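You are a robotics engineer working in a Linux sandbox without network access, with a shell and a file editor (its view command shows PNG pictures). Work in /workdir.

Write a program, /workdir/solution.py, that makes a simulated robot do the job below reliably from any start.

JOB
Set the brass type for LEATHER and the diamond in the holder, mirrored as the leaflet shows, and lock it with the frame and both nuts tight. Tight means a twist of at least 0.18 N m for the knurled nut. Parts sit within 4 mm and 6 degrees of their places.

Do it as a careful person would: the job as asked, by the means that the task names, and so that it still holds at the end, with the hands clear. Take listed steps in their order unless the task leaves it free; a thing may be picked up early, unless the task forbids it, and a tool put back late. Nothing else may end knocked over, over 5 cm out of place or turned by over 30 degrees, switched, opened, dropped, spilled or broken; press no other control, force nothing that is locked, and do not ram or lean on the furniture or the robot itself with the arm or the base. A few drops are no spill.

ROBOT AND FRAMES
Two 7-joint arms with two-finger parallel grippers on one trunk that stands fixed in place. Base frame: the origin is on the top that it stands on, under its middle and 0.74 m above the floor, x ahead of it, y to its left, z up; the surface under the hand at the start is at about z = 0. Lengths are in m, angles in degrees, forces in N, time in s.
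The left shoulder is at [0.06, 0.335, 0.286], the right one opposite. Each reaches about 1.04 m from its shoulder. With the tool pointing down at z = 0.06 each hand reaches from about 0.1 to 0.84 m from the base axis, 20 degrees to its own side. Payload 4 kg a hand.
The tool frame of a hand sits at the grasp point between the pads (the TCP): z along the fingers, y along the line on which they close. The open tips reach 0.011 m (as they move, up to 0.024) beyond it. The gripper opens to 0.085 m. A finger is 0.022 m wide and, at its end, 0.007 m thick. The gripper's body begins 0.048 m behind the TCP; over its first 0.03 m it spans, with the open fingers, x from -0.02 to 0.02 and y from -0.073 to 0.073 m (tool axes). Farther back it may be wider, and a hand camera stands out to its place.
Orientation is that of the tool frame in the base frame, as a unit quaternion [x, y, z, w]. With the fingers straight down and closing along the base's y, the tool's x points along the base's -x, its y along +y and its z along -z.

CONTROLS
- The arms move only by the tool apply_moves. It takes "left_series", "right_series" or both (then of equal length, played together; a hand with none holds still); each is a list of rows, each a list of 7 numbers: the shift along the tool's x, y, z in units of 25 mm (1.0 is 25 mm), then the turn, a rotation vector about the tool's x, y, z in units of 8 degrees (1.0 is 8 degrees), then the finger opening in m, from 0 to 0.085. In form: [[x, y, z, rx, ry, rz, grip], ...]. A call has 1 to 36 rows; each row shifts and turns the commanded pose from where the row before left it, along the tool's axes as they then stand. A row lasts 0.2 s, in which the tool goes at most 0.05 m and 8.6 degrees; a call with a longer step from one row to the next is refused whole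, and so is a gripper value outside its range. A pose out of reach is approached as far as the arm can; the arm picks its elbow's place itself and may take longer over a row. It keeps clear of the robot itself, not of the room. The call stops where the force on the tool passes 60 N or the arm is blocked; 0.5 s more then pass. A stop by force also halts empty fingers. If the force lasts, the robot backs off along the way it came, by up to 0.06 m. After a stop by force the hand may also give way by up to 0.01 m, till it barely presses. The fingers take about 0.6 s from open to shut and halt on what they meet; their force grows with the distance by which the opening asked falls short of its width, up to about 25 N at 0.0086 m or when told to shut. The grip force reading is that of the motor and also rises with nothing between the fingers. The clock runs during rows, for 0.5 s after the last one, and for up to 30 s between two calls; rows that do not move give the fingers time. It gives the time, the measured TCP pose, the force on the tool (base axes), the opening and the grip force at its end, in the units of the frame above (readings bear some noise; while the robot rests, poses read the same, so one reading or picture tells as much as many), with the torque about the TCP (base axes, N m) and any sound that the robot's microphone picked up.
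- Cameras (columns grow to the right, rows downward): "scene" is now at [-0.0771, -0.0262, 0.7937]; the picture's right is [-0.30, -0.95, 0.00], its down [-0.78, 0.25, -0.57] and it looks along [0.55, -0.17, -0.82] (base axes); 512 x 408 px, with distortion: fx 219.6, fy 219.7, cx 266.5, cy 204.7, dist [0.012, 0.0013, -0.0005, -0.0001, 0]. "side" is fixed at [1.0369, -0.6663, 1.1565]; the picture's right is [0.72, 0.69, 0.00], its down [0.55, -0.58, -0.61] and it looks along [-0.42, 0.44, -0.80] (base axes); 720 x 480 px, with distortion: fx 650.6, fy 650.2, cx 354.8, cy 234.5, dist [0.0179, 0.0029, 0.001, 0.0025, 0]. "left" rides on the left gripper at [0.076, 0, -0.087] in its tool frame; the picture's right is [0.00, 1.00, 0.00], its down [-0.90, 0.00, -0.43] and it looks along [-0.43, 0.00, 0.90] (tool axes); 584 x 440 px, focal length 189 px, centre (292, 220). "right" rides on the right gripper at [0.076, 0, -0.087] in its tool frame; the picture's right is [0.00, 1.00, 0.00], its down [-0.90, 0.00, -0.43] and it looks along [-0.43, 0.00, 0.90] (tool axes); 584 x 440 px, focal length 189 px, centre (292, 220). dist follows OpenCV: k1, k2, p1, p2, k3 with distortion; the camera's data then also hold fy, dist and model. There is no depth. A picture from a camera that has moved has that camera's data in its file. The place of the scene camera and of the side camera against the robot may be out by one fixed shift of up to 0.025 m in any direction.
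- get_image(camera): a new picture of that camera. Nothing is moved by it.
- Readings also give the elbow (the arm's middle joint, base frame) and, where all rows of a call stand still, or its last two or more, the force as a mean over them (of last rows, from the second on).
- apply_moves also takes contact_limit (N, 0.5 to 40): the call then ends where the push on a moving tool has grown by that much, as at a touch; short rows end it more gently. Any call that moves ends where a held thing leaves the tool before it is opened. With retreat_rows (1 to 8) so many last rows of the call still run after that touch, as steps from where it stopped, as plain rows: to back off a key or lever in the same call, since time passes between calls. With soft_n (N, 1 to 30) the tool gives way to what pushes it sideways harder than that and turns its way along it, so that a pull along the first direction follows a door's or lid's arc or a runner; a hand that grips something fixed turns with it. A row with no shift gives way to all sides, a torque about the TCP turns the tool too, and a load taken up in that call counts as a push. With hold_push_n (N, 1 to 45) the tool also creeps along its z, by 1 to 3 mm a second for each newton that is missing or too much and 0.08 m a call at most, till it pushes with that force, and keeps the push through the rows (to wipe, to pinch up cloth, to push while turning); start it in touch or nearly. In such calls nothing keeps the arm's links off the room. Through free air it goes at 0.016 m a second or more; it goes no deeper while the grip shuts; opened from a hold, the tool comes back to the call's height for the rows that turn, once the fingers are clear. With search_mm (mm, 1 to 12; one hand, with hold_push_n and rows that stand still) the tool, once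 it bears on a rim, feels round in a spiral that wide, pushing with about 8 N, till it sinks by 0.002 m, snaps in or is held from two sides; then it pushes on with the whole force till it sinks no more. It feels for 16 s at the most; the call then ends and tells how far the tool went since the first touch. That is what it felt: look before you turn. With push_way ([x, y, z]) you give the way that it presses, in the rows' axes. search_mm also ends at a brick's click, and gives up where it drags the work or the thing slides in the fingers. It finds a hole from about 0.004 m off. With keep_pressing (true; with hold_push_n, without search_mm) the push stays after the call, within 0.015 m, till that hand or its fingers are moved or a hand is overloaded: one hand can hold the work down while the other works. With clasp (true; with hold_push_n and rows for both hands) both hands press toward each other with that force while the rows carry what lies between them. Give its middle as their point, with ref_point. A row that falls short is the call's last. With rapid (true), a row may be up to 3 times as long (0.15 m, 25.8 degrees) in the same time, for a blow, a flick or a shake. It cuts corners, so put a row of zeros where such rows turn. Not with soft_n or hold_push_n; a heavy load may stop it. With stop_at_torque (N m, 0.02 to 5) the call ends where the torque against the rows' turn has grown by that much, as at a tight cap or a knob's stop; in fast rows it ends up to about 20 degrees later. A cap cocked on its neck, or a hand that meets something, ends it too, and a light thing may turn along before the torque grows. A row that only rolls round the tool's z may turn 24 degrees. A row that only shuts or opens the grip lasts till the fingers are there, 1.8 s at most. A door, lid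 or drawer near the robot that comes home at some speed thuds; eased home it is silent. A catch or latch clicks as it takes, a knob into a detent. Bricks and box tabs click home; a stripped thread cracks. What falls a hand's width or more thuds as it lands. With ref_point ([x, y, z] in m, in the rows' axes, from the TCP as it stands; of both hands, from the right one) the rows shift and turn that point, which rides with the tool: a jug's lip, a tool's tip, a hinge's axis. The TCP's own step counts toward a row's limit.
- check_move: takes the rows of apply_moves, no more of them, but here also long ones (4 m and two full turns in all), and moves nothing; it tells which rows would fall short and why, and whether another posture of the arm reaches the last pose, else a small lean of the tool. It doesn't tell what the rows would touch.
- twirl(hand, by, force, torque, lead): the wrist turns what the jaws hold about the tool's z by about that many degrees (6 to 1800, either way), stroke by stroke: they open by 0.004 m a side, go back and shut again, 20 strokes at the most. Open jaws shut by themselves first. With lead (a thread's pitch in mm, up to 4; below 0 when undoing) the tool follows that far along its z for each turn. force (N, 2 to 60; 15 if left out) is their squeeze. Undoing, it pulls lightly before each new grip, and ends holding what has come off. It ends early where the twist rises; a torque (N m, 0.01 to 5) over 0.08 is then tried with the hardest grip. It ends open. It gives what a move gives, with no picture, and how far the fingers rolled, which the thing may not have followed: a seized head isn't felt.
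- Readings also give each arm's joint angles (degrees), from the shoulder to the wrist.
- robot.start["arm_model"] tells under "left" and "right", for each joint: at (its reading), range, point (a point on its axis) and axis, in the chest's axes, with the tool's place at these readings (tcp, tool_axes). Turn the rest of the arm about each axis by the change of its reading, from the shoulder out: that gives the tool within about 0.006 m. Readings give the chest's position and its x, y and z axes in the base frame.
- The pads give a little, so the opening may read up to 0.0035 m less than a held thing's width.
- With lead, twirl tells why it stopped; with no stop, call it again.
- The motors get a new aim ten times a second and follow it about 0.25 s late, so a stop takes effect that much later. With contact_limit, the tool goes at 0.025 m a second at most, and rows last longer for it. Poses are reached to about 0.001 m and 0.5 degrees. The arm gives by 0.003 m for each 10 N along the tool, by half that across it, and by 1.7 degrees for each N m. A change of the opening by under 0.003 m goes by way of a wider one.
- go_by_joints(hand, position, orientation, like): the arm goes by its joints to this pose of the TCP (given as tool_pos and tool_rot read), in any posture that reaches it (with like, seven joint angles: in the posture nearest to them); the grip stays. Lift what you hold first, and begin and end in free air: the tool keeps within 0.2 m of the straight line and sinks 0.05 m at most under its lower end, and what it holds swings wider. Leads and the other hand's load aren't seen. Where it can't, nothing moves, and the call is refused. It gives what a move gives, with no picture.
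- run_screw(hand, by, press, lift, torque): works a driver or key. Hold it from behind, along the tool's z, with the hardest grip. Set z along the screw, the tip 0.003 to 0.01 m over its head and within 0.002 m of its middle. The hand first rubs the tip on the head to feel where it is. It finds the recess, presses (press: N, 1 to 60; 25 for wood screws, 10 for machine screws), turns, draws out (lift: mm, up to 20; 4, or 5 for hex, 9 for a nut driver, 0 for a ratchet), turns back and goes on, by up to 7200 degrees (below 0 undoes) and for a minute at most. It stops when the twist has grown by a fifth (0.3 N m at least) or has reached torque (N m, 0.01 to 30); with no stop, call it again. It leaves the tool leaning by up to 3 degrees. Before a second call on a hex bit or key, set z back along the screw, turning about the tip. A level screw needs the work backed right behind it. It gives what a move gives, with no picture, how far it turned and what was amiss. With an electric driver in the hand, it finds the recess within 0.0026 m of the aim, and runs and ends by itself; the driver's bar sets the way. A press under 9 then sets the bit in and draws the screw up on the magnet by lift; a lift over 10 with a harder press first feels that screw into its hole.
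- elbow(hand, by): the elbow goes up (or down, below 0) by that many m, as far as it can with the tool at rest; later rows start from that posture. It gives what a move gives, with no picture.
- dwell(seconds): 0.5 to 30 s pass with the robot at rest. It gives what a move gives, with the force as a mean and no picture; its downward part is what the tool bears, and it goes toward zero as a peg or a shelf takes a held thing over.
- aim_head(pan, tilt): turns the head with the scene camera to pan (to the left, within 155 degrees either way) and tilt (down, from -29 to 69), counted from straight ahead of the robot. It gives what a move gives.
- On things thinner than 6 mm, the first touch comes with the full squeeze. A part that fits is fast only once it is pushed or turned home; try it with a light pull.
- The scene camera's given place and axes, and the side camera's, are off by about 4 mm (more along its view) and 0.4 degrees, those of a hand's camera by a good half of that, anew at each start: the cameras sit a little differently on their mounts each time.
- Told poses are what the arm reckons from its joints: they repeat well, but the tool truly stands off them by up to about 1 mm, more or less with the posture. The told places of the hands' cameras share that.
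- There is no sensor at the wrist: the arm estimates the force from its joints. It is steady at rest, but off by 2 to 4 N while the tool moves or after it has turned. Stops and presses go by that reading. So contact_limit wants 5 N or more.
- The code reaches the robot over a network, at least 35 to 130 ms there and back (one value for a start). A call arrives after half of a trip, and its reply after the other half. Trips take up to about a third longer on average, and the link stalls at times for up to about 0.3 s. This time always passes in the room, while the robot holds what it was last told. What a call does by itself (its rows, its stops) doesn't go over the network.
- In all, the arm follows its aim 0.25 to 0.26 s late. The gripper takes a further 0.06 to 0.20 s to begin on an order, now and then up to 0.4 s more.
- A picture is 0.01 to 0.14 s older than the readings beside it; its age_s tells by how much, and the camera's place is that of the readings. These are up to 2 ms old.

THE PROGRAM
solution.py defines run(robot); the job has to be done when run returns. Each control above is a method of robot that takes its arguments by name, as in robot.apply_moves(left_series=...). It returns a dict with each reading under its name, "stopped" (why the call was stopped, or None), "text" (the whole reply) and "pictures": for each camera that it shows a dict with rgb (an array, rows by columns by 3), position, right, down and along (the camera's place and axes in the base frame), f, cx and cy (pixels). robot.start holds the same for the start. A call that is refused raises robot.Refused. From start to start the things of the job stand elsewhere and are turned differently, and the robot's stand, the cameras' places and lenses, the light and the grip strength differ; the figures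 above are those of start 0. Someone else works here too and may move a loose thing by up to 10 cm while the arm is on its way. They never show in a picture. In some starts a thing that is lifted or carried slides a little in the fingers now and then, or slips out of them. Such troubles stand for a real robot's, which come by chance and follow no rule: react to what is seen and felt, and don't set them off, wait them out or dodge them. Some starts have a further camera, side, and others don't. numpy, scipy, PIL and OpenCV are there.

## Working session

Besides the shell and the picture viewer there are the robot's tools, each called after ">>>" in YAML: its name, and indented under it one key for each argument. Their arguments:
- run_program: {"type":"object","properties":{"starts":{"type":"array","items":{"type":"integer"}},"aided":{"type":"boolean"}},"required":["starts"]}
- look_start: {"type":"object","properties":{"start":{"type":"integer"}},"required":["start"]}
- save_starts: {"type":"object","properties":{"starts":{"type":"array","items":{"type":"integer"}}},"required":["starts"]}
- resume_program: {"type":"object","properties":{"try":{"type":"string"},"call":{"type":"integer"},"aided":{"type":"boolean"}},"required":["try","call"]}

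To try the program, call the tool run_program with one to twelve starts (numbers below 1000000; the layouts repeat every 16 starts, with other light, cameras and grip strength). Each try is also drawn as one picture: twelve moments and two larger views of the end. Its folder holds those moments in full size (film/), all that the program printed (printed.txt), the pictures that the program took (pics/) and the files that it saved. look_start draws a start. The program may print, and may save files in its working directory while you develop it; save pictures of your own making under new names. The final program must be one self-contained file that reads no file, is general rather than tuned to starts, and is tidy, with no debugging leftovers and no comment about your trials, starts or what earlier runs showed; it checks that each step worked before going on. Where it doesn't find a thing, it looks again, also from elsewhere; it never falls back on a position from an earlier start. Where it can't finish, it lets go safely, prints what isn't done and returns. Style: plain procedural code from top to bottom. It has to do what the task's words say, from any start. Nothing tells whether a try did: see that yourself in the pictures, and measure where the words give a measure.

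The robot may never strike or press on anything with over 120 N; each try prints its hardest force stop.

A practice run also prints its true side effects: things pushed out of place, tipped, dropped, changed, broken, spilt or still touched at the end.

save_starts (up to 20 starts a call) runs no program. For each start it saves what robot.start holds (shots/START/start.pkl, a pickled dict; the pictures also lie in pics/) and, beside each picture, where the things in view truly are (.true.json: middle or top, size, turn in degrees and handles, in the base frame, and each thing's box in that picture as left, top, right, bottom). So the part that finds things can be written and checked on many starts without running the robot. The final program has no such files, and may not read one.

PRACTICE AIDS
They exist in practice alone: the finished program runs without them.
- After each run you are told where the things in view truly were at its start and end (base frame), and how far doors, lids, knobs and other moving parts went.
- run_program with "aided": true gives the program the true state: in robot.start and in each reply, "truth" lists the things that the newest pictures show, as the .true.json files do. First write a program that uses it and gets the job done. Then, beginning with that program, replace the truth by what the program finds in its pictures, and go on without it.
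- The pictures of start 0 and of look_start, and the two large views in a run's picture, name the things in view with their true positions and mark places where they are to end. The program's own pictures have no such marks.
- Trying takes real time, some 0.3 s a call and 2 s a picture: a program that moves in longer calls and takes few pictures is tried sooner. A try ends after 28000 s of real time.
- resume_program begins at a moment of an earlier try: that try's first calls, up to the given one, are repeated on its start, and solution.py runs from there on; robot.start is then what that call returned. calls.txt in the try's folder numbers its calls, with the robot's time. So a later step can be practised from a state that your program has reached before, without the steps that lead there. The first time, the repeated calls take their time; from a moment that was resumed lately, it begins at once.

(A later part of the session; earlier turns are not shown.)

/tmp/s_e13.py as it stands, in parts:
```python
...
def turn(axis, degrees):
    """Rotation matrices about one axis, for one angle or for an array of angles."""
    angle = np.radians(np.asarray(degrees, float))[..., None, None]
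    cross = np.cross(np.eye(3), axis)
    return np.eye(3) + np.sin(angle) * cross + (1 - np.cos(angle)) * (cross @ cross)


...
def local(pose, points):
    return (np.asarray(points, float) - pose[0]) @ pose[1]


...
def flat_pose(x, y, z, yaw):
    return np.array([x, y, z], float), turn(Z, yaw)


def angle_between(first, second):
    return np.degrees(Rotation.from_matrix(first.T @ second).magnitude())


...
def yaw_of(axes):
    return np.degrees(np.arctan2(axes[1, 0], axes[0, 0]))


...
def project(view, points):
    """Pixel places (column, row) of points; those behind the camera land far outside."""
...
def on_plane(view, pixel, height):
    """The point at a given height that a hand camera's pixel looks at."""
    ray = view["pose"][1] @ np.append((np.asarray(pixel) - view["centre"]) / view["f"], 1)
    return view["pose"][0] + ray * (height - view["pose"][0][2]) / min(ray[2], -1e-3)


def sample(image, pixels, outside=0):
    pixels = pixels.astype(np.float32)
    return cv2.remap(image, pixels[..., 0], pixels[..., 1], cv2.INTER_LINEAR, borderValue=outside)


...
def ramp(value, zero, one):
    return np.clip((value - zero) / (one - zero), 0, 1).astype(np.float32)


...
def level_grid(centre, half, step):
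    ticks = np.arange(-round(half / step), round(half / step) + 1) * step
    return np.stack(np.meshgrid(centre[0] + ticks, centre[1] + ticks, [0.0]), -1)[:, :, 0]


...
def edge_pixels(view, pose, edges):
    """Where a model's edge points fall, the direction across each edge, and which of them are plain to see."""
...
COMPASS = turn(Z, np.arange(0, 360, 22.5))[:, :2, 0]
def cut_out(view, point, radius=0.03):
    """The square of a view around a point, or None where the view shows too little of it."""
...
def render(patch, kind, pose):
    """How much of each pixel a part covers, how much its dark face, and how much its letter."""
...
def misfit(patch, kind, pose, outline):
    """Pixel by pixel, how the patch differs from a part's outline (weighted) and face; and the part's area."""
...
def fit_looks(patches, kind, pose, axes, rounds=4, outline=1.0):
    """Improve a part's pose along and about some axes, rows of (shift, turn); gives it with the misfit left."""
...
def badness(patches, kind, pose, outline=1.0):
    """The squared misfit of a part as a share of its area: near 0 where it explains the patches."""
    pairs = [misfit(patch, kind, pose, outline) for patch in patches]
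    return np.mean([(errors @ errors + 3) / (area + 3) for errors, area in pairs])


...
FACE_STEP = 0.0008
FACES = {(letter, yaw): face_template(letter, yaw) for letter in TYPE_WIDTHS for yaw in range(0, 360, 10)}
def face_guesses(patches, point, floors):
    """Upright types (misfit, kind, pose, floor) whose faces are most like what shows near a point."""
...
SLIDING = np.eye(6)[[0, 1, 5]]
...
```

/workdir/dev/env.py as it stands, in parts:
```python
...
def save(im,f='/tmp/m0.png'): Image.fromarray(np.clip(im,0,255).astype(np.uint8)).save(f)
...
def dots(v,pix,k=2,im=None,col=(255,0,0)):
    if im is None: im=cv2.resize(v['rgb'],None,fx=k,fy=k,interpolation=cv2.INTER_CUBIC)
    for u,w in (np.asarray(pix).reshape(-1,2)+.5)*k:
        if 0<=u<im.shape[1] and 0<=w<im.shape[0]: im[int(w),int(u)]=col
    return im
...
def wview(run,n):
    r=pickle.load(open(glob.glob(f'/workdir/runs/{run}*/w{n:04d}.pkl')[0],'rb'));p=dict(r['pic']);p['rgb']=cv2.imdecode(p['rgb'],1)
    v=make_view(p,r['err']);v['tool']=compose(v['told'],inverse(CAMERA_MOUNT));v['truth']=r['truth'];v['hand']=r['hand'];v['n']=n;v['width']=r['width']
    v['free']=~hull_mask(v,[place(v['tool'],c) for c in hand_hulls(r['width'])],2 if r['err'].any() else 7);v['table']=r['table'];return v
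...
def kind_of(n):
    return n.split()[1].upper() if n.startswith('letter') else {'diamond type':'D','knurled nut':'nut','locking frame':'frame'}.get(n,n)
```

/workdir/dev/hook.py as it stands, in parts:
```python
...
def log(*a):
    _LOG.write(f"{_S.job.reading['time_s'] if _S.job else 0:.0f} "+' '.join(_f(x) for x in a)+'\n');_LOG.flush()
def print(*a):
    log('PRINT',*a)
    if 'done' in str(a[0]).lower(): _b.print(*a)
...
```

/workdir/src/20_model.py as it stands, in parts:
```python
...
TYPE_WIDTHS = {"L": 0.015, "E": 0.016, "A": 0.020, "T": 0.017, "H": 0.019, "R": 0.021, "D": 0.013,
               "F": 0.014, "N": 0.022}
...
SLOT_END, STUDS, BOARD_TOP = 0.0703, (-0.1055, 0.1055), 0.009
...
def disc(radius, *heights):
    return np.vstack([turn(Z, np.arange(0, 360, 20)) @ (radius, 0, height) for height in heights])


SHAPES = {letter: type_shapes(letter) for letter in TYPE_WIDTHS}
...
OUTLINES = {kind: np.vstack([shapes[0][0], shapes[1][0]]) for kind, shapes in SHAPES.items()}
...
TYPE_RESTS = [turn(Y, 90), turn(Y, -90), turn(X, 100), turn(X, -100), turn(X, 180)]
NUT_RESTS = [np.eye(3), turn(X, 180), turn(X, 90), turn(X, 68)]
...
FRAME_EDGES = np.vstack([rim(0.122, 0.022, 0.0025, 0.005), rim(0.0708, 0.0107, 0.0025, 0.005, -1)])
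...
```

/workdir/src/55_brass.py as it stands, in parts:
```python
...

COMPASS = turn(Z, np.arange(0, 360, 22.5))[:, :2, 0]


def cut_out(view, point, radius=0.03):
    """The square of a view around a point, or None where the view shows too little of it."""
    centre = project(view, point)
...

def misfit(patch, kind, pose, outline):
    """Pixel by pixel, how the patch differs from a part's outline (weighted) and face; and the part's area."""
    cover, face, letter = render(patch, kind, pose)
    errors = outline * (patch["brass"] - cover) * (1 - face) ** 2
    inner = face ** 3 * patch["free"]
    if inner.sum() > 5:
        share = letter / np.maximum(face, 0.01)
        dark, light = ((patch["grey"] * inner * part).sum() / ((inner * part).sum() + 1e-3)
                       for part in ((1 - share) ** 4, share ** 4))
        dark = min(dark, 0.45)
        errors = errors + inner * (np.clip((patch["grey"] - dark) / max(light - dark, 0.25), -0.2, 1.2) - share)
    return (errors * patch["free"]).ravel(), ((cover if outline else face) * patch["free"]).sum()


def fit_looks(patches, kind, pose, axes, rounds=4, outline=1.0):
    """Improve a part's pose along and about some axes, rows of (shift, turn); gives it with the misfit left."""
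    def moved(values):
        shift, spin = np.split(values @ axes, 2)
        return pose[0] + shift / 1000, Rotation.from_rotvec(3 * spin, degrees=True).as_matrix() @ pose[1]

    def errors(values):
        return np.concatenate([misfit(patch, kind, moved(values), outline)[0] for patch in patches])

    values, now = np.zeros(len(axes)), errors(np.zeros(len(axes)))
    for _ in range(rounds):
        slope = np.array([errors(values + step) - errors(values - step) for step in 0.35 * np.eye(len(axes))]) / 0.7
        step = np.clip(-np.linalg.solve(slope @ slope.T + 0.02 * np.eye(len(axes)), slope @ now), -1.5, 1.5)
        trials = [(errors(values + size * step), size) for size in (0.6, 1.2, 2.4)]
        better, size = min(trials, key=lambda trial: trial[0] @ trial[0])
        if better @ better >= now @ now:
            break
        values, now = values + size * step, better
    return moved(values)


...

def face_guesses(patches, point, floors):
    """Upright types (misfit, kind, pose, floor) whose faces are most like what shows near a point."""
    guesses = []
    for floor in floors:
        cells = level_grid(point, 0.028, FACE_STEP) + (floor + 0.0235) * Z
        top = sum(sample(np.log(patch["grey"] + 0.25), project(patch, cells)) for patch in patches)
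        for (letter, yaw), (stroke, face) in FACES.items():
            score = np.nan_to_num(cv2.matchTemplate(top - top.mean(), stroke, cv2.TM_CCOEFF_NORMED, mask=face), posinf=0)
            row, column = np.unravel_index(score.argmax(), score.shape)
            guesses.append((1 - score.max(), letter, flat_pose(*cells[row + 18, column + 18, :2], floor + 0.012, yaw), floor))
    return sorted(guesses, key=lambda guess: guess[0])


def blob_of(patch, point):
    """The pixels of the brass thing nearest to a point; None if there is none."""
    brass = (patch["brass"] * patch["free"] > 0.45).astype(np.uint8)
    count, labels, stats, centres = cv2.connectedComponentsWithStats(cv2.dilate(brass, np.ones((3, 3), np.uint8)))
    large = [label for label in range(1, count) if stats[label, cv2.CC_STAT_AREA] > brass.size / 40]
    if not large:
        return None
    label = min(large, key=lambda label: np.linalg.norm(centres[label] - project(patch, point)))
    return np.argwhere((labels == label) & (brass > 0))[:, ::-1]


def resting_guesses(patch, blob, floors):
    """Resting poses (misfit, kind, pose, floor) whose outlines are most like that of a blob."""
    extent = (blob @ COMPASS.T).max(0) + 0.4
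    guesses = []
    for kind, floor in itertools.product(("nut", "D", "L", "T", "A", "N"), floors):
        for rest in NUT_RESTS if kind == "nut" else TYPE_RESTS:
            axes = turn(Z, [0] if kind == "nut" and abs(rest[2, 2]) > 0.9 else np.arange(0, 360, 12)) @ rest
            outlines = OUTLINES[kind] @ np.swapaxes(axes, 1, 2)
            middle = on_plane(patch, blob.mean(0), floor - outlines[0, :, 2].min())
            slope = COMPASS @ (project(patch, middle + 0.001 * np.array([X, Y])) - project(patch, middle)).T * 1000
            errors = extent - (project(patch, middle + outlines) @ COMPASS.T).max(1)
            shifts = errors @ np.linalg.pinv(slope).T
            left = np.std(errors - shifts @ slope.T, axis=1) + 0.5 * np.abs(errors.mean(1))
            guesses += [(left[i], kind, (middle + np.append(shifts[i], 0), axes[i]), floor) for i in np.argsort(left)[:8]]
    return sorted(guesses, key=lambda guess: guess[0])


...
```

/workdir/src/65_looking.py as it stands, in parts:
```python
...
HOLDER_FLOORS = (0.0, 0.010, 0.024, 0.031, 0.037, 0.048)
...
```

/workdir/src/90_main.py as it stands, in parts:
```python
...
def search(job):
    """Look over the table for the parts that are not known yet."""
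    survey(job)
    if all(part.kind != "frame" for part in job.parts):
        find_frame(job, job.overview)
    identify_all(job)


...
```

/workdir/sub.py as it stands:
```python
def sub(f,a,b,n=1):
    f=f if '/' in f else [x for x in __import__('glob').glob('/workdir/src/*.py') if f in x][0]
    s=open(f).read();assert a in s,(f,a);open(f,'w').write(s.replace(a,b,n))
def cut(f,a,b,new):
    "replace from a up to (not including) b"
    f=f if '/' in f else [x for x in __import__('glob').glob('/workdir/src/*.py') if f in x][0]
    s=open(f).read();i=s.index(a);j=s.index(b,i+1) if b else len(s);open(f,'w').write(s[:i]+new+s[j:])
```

View /tmp/m0.png

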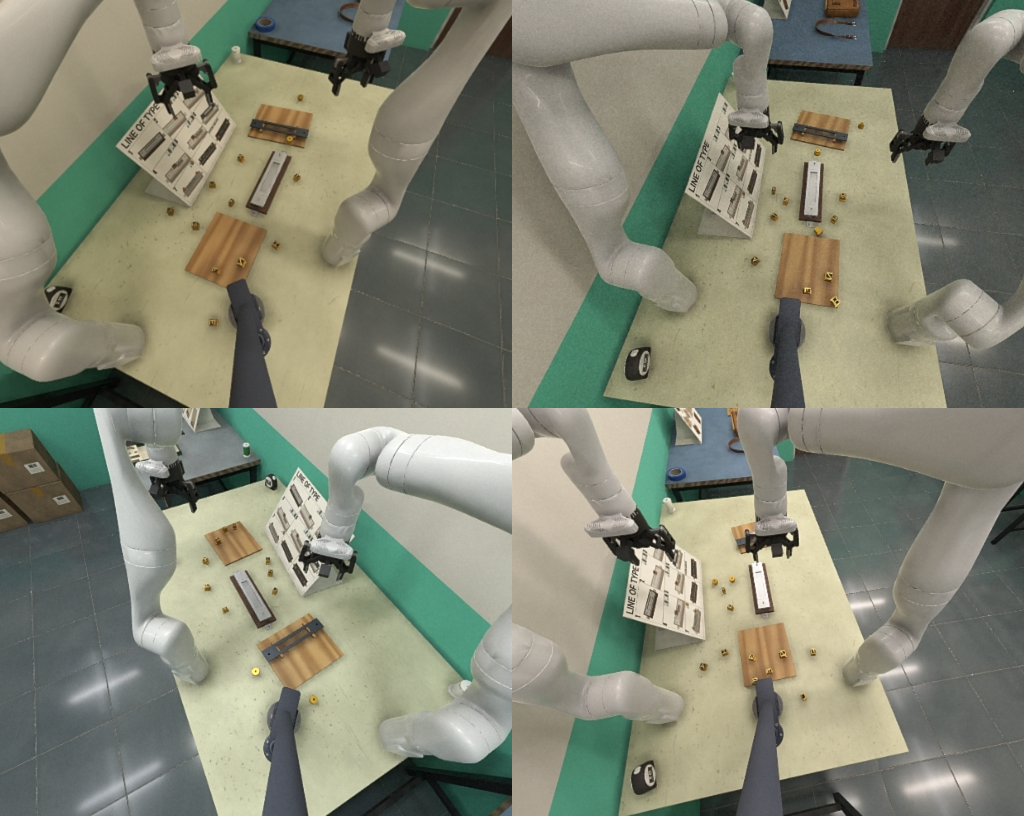

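```bash
cd /workdir; for f in runs/017*/log.txt runs/021*/log.txt; do awk -v f=$f '/== plan/{p=$4" "$10" "$11} /SEARCH/{print substr(f,6,11),$1,p,$11,$12,$13,$14}' $f; done | head -50; ./py <<E
ims=[]
for n in (435,440,442,444):
    v=wview('021_start53',n)
    pose=flat_pose(.499,-.0425,.0345,0)
    pix,ac,cl=edge_pixels(v,pose,FRAME_EDGES)
    im=dots(v,pix[cl],2)
    c=(project(v,pose[0])*2).astype(int)
    im=cv2.copyMakeBorder(im,300,300,300,300,cv2.BORDER_CONSTANT)[c[1]+300-280:c[1]+300+280,c[0]+300-140:c[0]+300+140]
    ims.append(im)
save(np.hstack(ims))
E
```

```text
017_start32 575 frame (left seat [-0.0029, -0.0023, -0.0155] stopped
017_start33 926 nut (right seat [-0.0001, -0.0003, -0.002]) 
017_start34 597 D (right seat [0.0007, -0.0015, 0.0003] stopped
017_start34 605 D (right seat [-0.0041, 0.0025, 0.0]) 
017_start34 623 D (right seat [-0.0004, -0.0032, 0.0001] stopped
017_start35 984 nut (right seat [0.0004, 0.0016, -0.0058] stopped
017_start36 489 L (left seat [-0.0009, 0.0001, -0.006] stopped
017_start36 520 E (left seat [-0.0009, 0.0006, -0.0062] stopped
017_start36 1188 nut (right seat [-0.0007, -0.0011, -0.0063] stopped
017_start38 498 H (right seat [-0.0016, 0.0004, 0.0001]) 
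017_start39 1057 nut (left seat [-0.0003, 0.0006, -0.0056] stopped
021_start40 475 H (left seat [-0.008, 0.0078, -0.0102] stopped
021_start40 616 E (right seat [-0.0068, 0.0073, -0.0101] stopped
021_start41 434 H (left seat [-0.01, -0.0019, -0.0028]) 
021_start41 452 H (left seat [-0.0002, 0.0015, -0.0071]) 
021_start42 448 H (left seat [0.0017, 0.0056, -0.0009]) 
021_start42 466 H (left seat [0.0051, 0.0019, -0.009] stopped
021_start42 878 E (right seat [0.0042, 0.003, -0.0109] stopped
021_start42 930 R (left seat [0.0, 0.0002, -0.0062] stopped
021_start42 968 R (left seat [-0.0017, 0.0021, -0.0078] stopped
021_start42 1009 R (left seat [-0.0011, 0.002, 0.0002]) 
021_start42 1064 R (left seat [0.0001, 0.0, -0.006] stopped
021_start42 1101 R (left seat [-0.0009, 0.0009, -0.0069] stopped
021_start42 1141 R (left seat [-0.0005, 0.0009, -0.0066] stopped
021_start42 1180 R (left seat [-0.0002, 0.0005, -0.0066] stopped
021_start42 1259 R (left seat [-0.0015, 0.003, -0.0013] stopped
021_start42 1270 R (left seat [0.0001, -0.0004, -0.0089] stopped
021_start42 1321 R (left seat [-0.0005, 0.0007, -0.0068] stopped
021_start42 1370 R (left seat [-0.0006, 0.0008, -0.0067] stopped
021_start42 1422 R (left seat [-0.0003, 0.0006, -0.0062] stopped
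021_start42 1467 R (left seat [-0.002, 0.0022, -0.0081] stopped
021_start42 1544 R (left seat [-0.001, 0.0017, -0.007] stopped
021_start42 1640 R (left seat [0.0044, 0.0064, -0.0101] stopped
021_start42 1725 R (left seat [-0.0022, 0.0024, -0.0079] stopped
021_start45 443 D (left seat [-0.0089, 0.0006, 0.0006]) 
021_start45 461 D (left seat [-0.0045, 0.0004, -0.0012]) 
021_start45 479 D (left seat [-0.0038, 0.0093, -0.0017]) 
021_start45 546 D (right seat [-0.0089, -0.0002, -0.0031]) 
021_start45 564 D (right seat [0.0001, 0.0003, 0.0001]) 
021_start45 582 D (right seat [-0.0006, 0.0001, 0.0]) 
021_start47 550 H (left seat [-0.0035, 0.0043, -0.0023]) 
021_start47 568 H (left seat [-0.0028, 0.0016, -0.0048]) 
021_start53 774 nut (right seat [0.0017, 0.0015, -0.0059] stopped
```

View /tmp/m0.png

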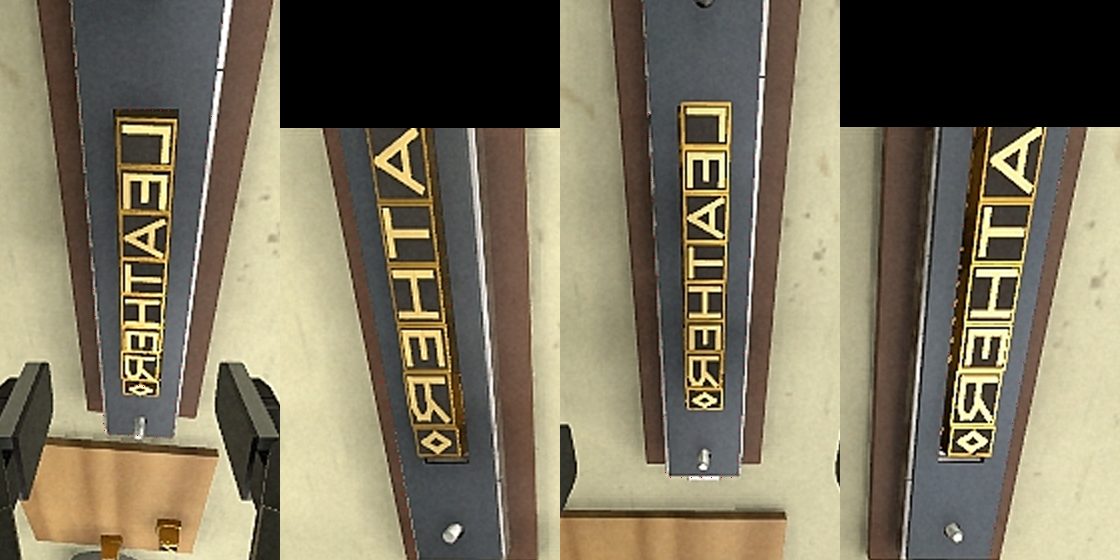

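```bash
cd /workdir; cp -r src dev/src_021
python3 - <<'E'
from sub import *
cut('55_brass','def misfit','def fit_looks','''def misfit(patch, kind, pose, outline):
    """Pixel by pixel, how the patch differs from a part's outline (weighted) and face; and the part's area.

    Brass that is some way from the part is taken for a neighbour.
    """
    cover, face, letter = render(patch, kind, pose)
    near = np.minimum(8 * cv2.GaussianBlur(cover, (0, 0), 3), 1)
    errors = outline * (patch["brass"] - cover) * near * (1 - face) ** 2
    inner = face ** 3 * patch["free"]
    if inner.sum() > 5:
        share = letter / np.maximum(face, 0.01)
        dark, light = ((patch["grey"] * inner * part).sum() / ((inner * part).sum() + 1e-3)
                       for part in ((1 - share) ** 4, share ** 4))
        dark = min(dark, 0.45)
        errors = errors + inner * (np.clip((patch["grey"] - dark) / max(light - dark, 0.25), -0.2, 1.2) - share)
    return (errors * patch["free"]).ravel(), ((cover if outline else face) * patch["free"]).sum()


''')
cut('55_brass','def face_guesses',None,'''def face_guesses(patches, point, floors):
    """Upright types (kind, pose, floor) whose faces are most like what shows near a point."""
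    guesses = []
    for floor in floors:
        cells = level_grid(point, 0.024, FACE_STEP) + (floor + 0.0235) * Z
        top = sum(sample(np.log(patch["grey"] + 0.25), project(patch, cells)) for patch in patches)
        for (letter, yaw), (stroke, face) in FACES.items():
            score = cv2.matchTemplate(top - top.mean(), stroke, cv2.TM_CCOEFF_NORMED, mask=face)
            score = np.nan_to_num(score, posinf=0)
            row, column = np.unravel_index(score.argmax(), score.shape)
            pose = flat_pose(*cells[row + 18, column + 18, :2], floor + 0.012, yaw)
            guesses.append((-score.max(), letter, pose, floor))
    guesses.sort(key=lambda guess: guess[0])
    return [guess[1:] for letter in TYPE_WIDTHS for guess in [each for each in guesses if each[1] == letter][:4]]


def blob_of(patch, point, halved):
    """The pixels of the brass thing nearest to a point, or of its nearer half; None if there is none."""
    brass = (patch["brass"] * patch["free"] > 0.45).astype(np.uint8)
    count, labels, stats, _ = cv2.connectedComponentsWithStats(cv2.dilate(brass, np.ones((3, 3), np.uint8)))
    blobs = [np.argwhere((labels == label) & (brass > 0))[:, ::-1] for label in range(1, count)
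             if stats[label, cv2.CC_STAT_AREA] > brass.size / 40]
    if halved:
        lengthwise = [(blob - blob.mean(0)) @ np.linalg.eigh(np.cov(blob.T))[1][:, 1] for blob in blobs]
        blobs = [blob[side * along > 0] for blob, along in zip(blobs, lengthwise) for side in (1, -1)]
    return min(blobs, key=lambda blob: np.linalg.norm(blob.mean(0) - project(patch, point)), default=None)


def centred(views, point, halved):
    """The middle of the brass thing near a point, and the patches and blobs that show it.

    A view in which the brass glares, and so shows much less of its colour than in the others, is left out.
    """
    for _ in range(3):
        found = [(patch, blob) for view in views
                 if (patch := cut_out(view, point)) and (blob := blob_of(patch, point, halved)) is not None]
        middles = [on_plane(patch, (blob.min(0) + blob.max(0)) / 2, point[2]) for patch, blob in found]
        point = np.mean(middles or [point], 0)
    found.sort(key=lambda pair: -len(pair[1]))
    return point, [pair for rank, pair in enumerate(found) if rank < 2 or len(pair[1]) > 0.4 * len(found[0][1])]


def resting_guesses(patch, blob, floors, kinds, rests):
    """Resting poses (kind, pose, floor) whose outlines are most like that of a blob."""
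    extent = (blob @ COMPASS.T).max(0) + 0.4
    guesses = []
    for kind, floor, rest in itertools.product(kinds, floors, rests):
        axes = turn(Z, [0] if kind == "nut" and abs(rest[2, 2]) > 0.9 else np.arange(0, 360, 12)) @ rest
        outlines = OUTLINES[kind] @ np.swapaxes(axes, 1, 2)
        middle = on_plane(patch, blob.mean(0), floor - outlines[0, :, 2].min())
        slope = COMPASS @ (project(patch, middle + 0.001 * np.array([X, Y])) - project(patch, middle)).T * 1000
        errors = extent - (project(patch, middle + outlines) @ COMPASS.T).max(1)
        shifts = errors @ np.linalg.pinv(slope).T
        left = np.std(errors - shifts @ slope.T, axis=1) + 0.5 * np.abs(errors.mean(1))
        guesses += [(left[i], kind, (middle + np.append(shifts[i], 0), axes[i]), floor) for i in np.argsort(left)[:8]]
    return [guess[1:] for guess in sorted(guesses, key=lambda guess: guess[0])[:70]]


def refined(patches, guesses, count, outline):
    """So many of the best guesses that are unlike each other, fitted to the patches: (doubt, kind, pose, floor)."""
    readings = []
    for kind, pose, floor in sorted(guesses, key=lambda guess: badness(patches, *guess[:2], outline)):
        alike = [other for other in readings if (kind, floor) == (other[1], other[3])]
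        if len(readings) < count and all(angle_between(pose[1], other[2][1]) > 20 for other in alike):
            pose = fit_looks(patches, kind, pose, SLIDING, 3, outline)
            ring = pose[0] * [1, 1, 0] + disc(0.024, floor)
            wood = np.mean([sample(patch["wood"], project(patch, ring[None]), 0.5) for patch in patches])
            wrong_floor = ramp(abs(wood - (floor == BOARD_TOP)), 0.4, 0.8)
            readings.append((badness(patches, kind, pose) + 0.1 * wrong_floor, kind, pose, floor))
    return readings


def recognise(views, point, floors):
    """The likeliest readings (doubt, kind, pose, floor) of the brass thing near a point, the best first.

    It is tried as an upright type, then as a nut or a lying type, and then as one of two things that touch.
    """
    readings = []
    for halved in (False, True):
        middle, found = centred(views, point, halved)
        patches = [patch for patch, _ in found]
        if len(found) > 1 and all(reading[0] > SURE for reading in readings):
            readings += refined(patches, face_guesses(patches, middle, floors), 4, 0.0)
        if len(found) > 1 and all(reading[0] > SURE for reading in readings):
            for kinds, rests, count in ((["nut"], NUT_RESTS[:2], 2), (["nut"], NUT_RESTS[2:], 3), ("DLTAN", TYPE_RESTS, 6)):
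                guesses = [guess for pair in found[:2] for guess in resting_guesses(*pair, floors, kinds, rests)]
                readings += refined(patches, guesses, count, 1.0)
    return sorted(readings, key=lambda reading: reading[0])
''')
sub('55_brass','COMPASS = turn(Z, np.arange(0, 360, 22.5))[:, :2, 0]\n','COMPASS = turn(Z, np.arange(0, 360, 22.5))[:, :2, 0]\nSLIDING = np.eye(6)[[0, 1, 5]]\n# A reading with less doubt than the first is sure, one with more than the second is worthless.\nSURE, HOPELESS = 0.13, 0.28\n')
E
cat > dev/t_rec.py <<'E'
import sys,re,glob,time
exec(open('/workdir/dev/env.py').read())
from multiprocessing import Pool
def todo(runs):
    out=[]
    for f in sorted(sum([glob.glob(f'/workdir/runs/{r}*/log.txt') for r in runs],[])):
        for l in open(f):
            m=re.match(r'\d+ recognise \(([\d ]+)()\) \[(\S+) (\S+) (\S+)\]',l)
            if m: out.append((f.split('/')[-2],[int(n) for n in m[1].split()],np.array([float(m[i]) for i in (3,4,5)])/1000,open(f).read()))
    return out
def one(c):
    run,ns,p,txt=c;V=[wview(run,n) for n in ns]
    m=re.search(r'holder \[(\S+) (\S+) \S+\] (\S+)',txt)
    on=m and (np.abs(local(flat_pose(float(m[1])/1000,float(m[2])/1000,0,float(m[3])),p)[:2])<[.145,.05]).all()
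    if on and 'H' not in os.environ: return None
    t0=time.process_time();R=recognise(V,p,HOLDER_FLOORS if on else (0.0,BOARD_TOP));dt=time.process_time()-t0
    q=R[0][2][0] if R and R[0][0]<HOPELESS else p
    T=[t for t in V[-1]['truth'] if 'centre' in t and kind_of(t['name']) in SHAPES and np.linalg.norm(t['centre'][:2]-q[:2])<0.03]
    T=min(T,key=lambda t:np.linalg.norm(t['centre']-q)) if T else None
    desc=f"{run} {ns} {[(r[1],round(float(r[0]),3),r[3],round(yaw_of(r[2][1])),round(float(r[2][1][2,2]),1)) for r in R[:3]]}"
    if T is None: return ('none',R[0][0] if R else 9,dt,desc,bool(R) and R[0][0]<HOPELESS)
    k=kind_of(T['name']);tilt=T.get('tilt') or 0
    if not R: return ('miss',9,dt,desc+k,True)
    d,kind,pose,_=R[0];off=np.abs(T['centre']-pose[0]).max()*1000
    mt=np.degrees(np.arccos(np.clip(pose[1][2,2],-1,1)))
    same=(kind==k if tilt<20 or k=='nut' else kind!='nut')
    tiltok=abs(mt-tilt)<22 or abs(180-mt-tilt)<22 and k!='nut' and tilt>20
    cls='nut' if k=='nut' else 'up' if tilt<20 else 'lying'
    rival=[r[0] for r in R if (r[1]!=kind if cls!='lying' else r[1]=='nut' or r[2][1][2,2]>.9) or cls=='nut' and abs(r[2][1][2,2]-pose[1][2,2])>.5]
    mar=min(rival,default=1)-d
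    return (cls,d,dt,desc+f" truth {k} tilt {tilt} off {off:.1f} margin {mar:.2f}",not(same and tiltok and off<3.5 and d<0.16 and mar>0.02))
C=todo(sys.argv[1:])
with Pool(2) as P: out=[o for o in P.map(one,C,4) if o]
for o in out:
    if o[4]: print(o[0],o[3])
for c in ('up','nut','lying','none'):
    d=[o[1] for o in out if o[0]==c]
    if d: print(c,len(d),np.percentile(d,[0,50,90,99,100]),'cpu',np.mean([o[2] for o in out if o[0]==c]))
E
time timeout 570 python3 dev/t_rec.py 021
```

```text
up 145 [0.036 0.086 0.112 0.131 0.134] cpu 1.21218893024138
nut 29 [0.026 0.05  0.061 0.081 0.081] cpu 1.6723799247931026
lying 19 [0.035 0.054 0.07  0.115 0.124] cpu 1.7755280886842104
none 6 [9. 9. 9. 9. 9.] cpu 0.03835625949999825
real	2m17.594s
user	4m22.507s
sys	0m3.475s
```

```bash
cd /workdir; time timeout 575 python3 dev/t_rec.py 016 017
```

```text
nut 016_start17 [94, 96] [('nut', 0.047, 0.0, -4, 1.0), ('nut', 0.051, 0.0, 97, 0.0), ('nut', 0.053, 0.0, 75, 0.0)] truth nut tilt 0 off 2.5 margin 0.00
miss 016_start20 [43, 45] []A
miss 016_start20 [55, 57] []D
nut 016_start21 [109, 111] [('nut', 0.048, 0.0, -5, 1.0), ('nut', 0.051, 0.0, 156, 0.0), ('nut', 0.053, 0.0, 135, 0.0)] truth nut tilt 0 off 0.5 margin 0.00
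miss 016_start27 [46, 48] []L
miss 016_start27 [58, 60] []E
miss 016_start27 [70, 72] []T
miss 016_start27 [74, 76] []D
lying 017_start39 [183, 185, 187] [('T', 0.08, 0.0, 175, -0.2), ('T', 0.081, 0.0, -5, -0.2), ('A', 0.081, 0.0, 84, 0.0)] truth A tilt 90 off 1.4 margin 0.02
up 171 [0.025 0.08  0.111 0.135 0.151] cpu 1.1437918729005847
nut 41 [0.015 0.045 0.073 0.098 0.109] cpu 1.531980675
lying 29 [0.028 0.055 0.083 0.152 0.159] cpu 1.8343454855517245
none 36 [0.45 9.   9.   9.   9.  ] cpu 0.3838859514444461
real	2m52.545s
user	5m29.672s
sys	0m4.262s
```

```bash
cd /workdir; cat ft.sh dev/e13.py dev/t_fake.py dev/fake.py | cut -c1-220
```

```text
#!/bin/bash
# fake test: ft.sh devfile starts...
cd /workdir; cat src/*.py dev/hook.py dev/$1.py > /tmp/s_$1.py; f=/tmp/s_$1.py; shift; cd dev; echo "$@" | tr ' ' '\n' | OMP_NUM_THREADS=1 xargs -P2 -I{} sh -c 'echo {} $(python3 t_fake.py {} '$f' 2>&1 | tail -4 | cut -c
def run(robot):
    job=start_job(robot);find_room(job);job.holder_for={h:job.holder for h in HANDS}
    globals()['top_view']=lambda *a:(np.zeros(1),0)
    T=[t for t in robot.start['truth'] if kind_of(t['name']) in OUTLINES];o=[]
    for t in T:
        k=kind_of(t['name']);R=turn(Z,t['yaw'])@(np.eye(3) if t['tilt']<5 else turn(X,180) if t['tilt']>170 else turn(Y,90))
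        z=t['centre'][2];fl=.009 if z>.015 else 0;p=(np.r_[t['centre'][:2],fl-(OUTLINES[k]@R[2]).min() if k!='frame' else .0235],R)
        job.parts.append(new_part(k,p,0))
    for t in robot.start['truth']:
        if t['name'] in ('type board','frame rest'): job.boards.append(block(flat_pose(*t['centre'][:2],0,t['yaw']),(-t['size'][0]/2-.003,-t['size'][1]/2-.003,0),(t['size'][0]/2+.003,t['size'][1]/2+.003,.008)))
    for h in HANDS: park(job,h)
    for kind,seat in seats():
        for part in [p for p in job.parts if p.kind==kind and not p.set][:1]:
            s=kind+':'
            for i in range(4):
                w=plan(job,part,seat,0)
                if w is None: s+='NONE'+_f(mm(part.pose[0]).round());break
                tool=tool_for(part.pose,w.grasp.hold);lean=np.degrees(np.arcsin(tool[1][2,0]));s+=w.hand[0]+(f'{lean:.0f}' if abs(lean)>1 else '')
                set_grip(job,w.hand,w.grasp.opening)
                if not go(job,w.hand,w.start): s+='NOGO'
                if not travel(job,w.hand,w.end): s+='NOTRAVEL'
                part.pose=w.goal;part.floor=0
                if w.to_seat: part.set=True;break
                s+='>'
            o.append(s)
    _b.print(*o)
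import os,sys;os.makedirs('/tmp/fk',exist_ok=True)
src=open(sys.argv[2] if len(sys.argv)>2 else '/workdir/solution.py').read()
from fake import Fake,time
os.chdir('/tmp/fk');G={};exec(compile(src,'solution.py','exec'),G)
t=time.time();G['run'](Fake(int(sys.argv[1])));print('cpu',time.time()-t)
from env import *
from show_truth import truth
class Fake:
    class Refused(Exception): pass
    def __init__(s,n):
        s.start=pickle.load(open(f'/workdir/shots/{n}/start.pkl','rb'));s.start['truth']=list(truth(n).values())
        s.q={h:np.array(s.start[h+'_joint angles'],float) for h in HANDS};s.w={h:.085 for h in HANDS};s.t=0;s.pose={h:arm_pose(h,s.q[h])[2] for h in HANDS}
    def r(s):
        d=dict(stopped=None,text='',time_s=round(s.t,1),pictures={})
        for h in HANDS:
            p=s.pose[h]
            d.update({h+'_tool_pos':p[0],h+'_tool_rot':Rotation.from_matrix(p[1]).as_quat(),h+'_joint angles':s.q[h].round(1),h+'_width':s.w[h],h+'_wrist_force':[0,0,0],h+'_wrist_torque':[0,0,0],h+'_finger_force':0})
        return d
    def go_by_joints(s,hand,position,orientation,like):
        s.t+=0.8+np.abs(s.q[hand]-like).max()/20;s.q[hand]=np.array(like);s.pose[hand]=arm_pose(hand,s.q[hand])[2];return s.r()
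    def apply_moves(s,**k):
        for h in HANDS:
            for row in k.get(h+'_series',[]):
                s.pose[h]=compose(s.pose[h],(np.array(row[:3])*.025,Rotation.from_rotvec(np.array(row[3:6])*8,degrees=True).as_matrix()));s.w[h]=row[6];s.t+=.2
                J,u=postures(h,s.pose[h]);s.q[h]=J[np.abs(J-s.q[h]).sum(1).argmin()]
        s.t+=.5;return s.r()
    def dwell(s,seconds): return s.r()
    def get_image(s,camera): return dict(pictures={})
```

```bash
cd /workdir; grep -h "sighted.* seat " runs/017*/log.txt runs/021*/log.txt | awk '{k=($4=="frame")?"frame":($4=="nut")?"nut":"type"; for(i=5;i<=NF;i++) if($i ~ /\]$/||$i=="NONE"){print k,$(i+1);break}}' | sort -k1,1 -k2,2g | awk '{a[$1]=a[$1]" "$2} END{for(k in a) print k,a[k]}' | cut -c1-1500;  grep -h "sighted" runs/017*/log.txt runs/021*/log.txt | grep -v " seat " | awk '{k=($4=="frame")?"frame":($4=="nut")?"nut":"type"; for(i=5;i<=NF;i++) if($i ~ /\]$/||$i=="NONE"){print k,$(i+1);break}}' | sort -k1,1 -k2,2gr | awk 'n[$1]++<30{a[$1]=a[$1]" "$2} END{for(k in a) print k,a[k]}'
```

```text
type  0.0209 0.0209 0.0211 0.0216 0.022 0.0224 0.023 0.0233 0.0233 0.0234 0.0236 0.0239 0.024 0.0247 0.025 0.0251 0.0253 0.0254 0.0254 0.0258 0.026 0.026 0.0261 0.0265 0.027 0.0272 0.0272 0.0274 0.0276 0.0276 0.028 0.0281 0.0283 0.0285 0.0288 0.0291 0.0291 0.0297 0.0298 0.0299 0.03 0.0302 0.0306 0.031 0.031 0.031 0.0312 0.0312 0.0312 0.0313 0.0315 0.0318 0.0319 0.0322 0.0322 0.0326 0.0329 0.0333 0.0333 0.0334 0.0336 0.0336 0.0337 0.0339 0.0341 0.0346 0.035 0.035 0.0351 0.0354 0.0363 0.0364 0.0364 0.037 0.0374 0.0376 0.0378 0.038 0.038 0.0381 0.0389 0.0395 0.0399 0.0399 0.0414 0.0419 0.044 0.0445 0.0452 0.0453 0.0455 0.0464 0.0467 0.0468 0.0469 0.047 0.0481 0.0484 0.052 0.0526 0.053 0.0537 0.0545 0.0582 0.061 0.0614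 0.0621 0.0633 0.0636 0.0659 0.066 0.066 0.068 0.0704 0.0788 0.0801 0.0818 0.0926 0.103 0.11 0.112 0.115 0.118 0.131 0.168 0.188 0.256 0.3 0.433
frame  0.511 0.545 0.591 0.608 0.616 0.673 0.739 0.787 0.824 0.936
type  0.322 0.312 0.311 0.305 0.295 0.295 0.293 0.293 0.293 0.292 0.291 0.289 0.279 0.273 0.247 0.213 0.194 0.174 0.173 0.171 0.166 0.166 0.164 0.158 0.157 0.157 0.154 0.148 0.139 0.133
nut  0.104 0.0881 0.0794 0.0784 0.0735 0.0724 0.071 0.069 0.0685 0.0674 0.0673 0.0671 0.0625 0.0619 0.0613 0.0609 0.0569 0.0559 0.0558 0.0539 0.051 0.0491 0.0491 0.0483 0.0468 0.0455 0.0439 0.0429 0.0406 0.0399
frame  1 1 0.981 0.981 0.962 0.959 0.955 0.943 0.939 0.918 0.909 0.83 0.494 0.45 0.395
```

```bash
cd /workdir; grep "sighted" runs/017*/log.txt runs/021*/log.txt | grep -v frame | awk '{for(i=5;i<=NF;i++) if($i ~ /\]$/||$i=="NONE"){b=$(i+1);break}; if((/ seat /&&b>0.075)||(b>0.15)) print}' | grep -v "start4[12]" | cut -c6-150
```

```text
017_start33/log.txt:440 sighted 280 R seat [0.5 -0.3 0 0 0 -0.7] 0.0801 (R off [0.9 0.8 0] 0 0)
017_start36/log.txt:284 sighted 169 D  [0 -0.6 -1.3 2.5 0 -0] 0.157 (L off [-0.6 -1.8 1.5] 0 90)
017_start36/log.txt:323 sighted 191 D  [0 -1.2 -2.5 4.6 0 -0] 0.164 (L off [-2.1 -2.1 1.5] -2 90)
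017_start36/log.txt:374 sighted 218 D  [0 -1.4 -4.6 5.9 0 0] 0.174 (L off [-4.5 1.1 1.5] -179 90)
017_start36/log.txt:414 sighted 240 D  [0 -0.7 -3.2 -6.3 0 -0] 0.213 (L off [-2.6 0.1 1.5] 171 90)
017_start37/log.txt:237 sighted 139 D  NONE 0.171 (L off [0.5 0.1 1.5] 130 90)
021_start40/log.txt:497 sighted 274 H seat [-1.7 0.3 0 0 0 3.5] 0.131 (H off [-8 6.3 0] -45 0)
021_start40/log.txt:637 sighted 354 E seat [0 0.3 0 0 0 10.8] 0.256 (H off [4.2 -4.7 2] -46 52)
021_start45/log.txt:667 sighted 358 D  [1.5 -0.5 -2.8 0 2 -0.4] 0.247 (R off [1 0.1 2.6] -88 69)
021_start47/log.txt:263 sighted 141 A  [-0.8 0.5 2.6 0 6.8 -1.2] 0.154 (nut off [-2.5 4.3 0.6] -155 0)
021_start53/log.txt:652 sighted 414 D seat [1.4 0.1 0 0 0 0] 0.0788 (D off [-0.3 0.8 0] 180 0)
```

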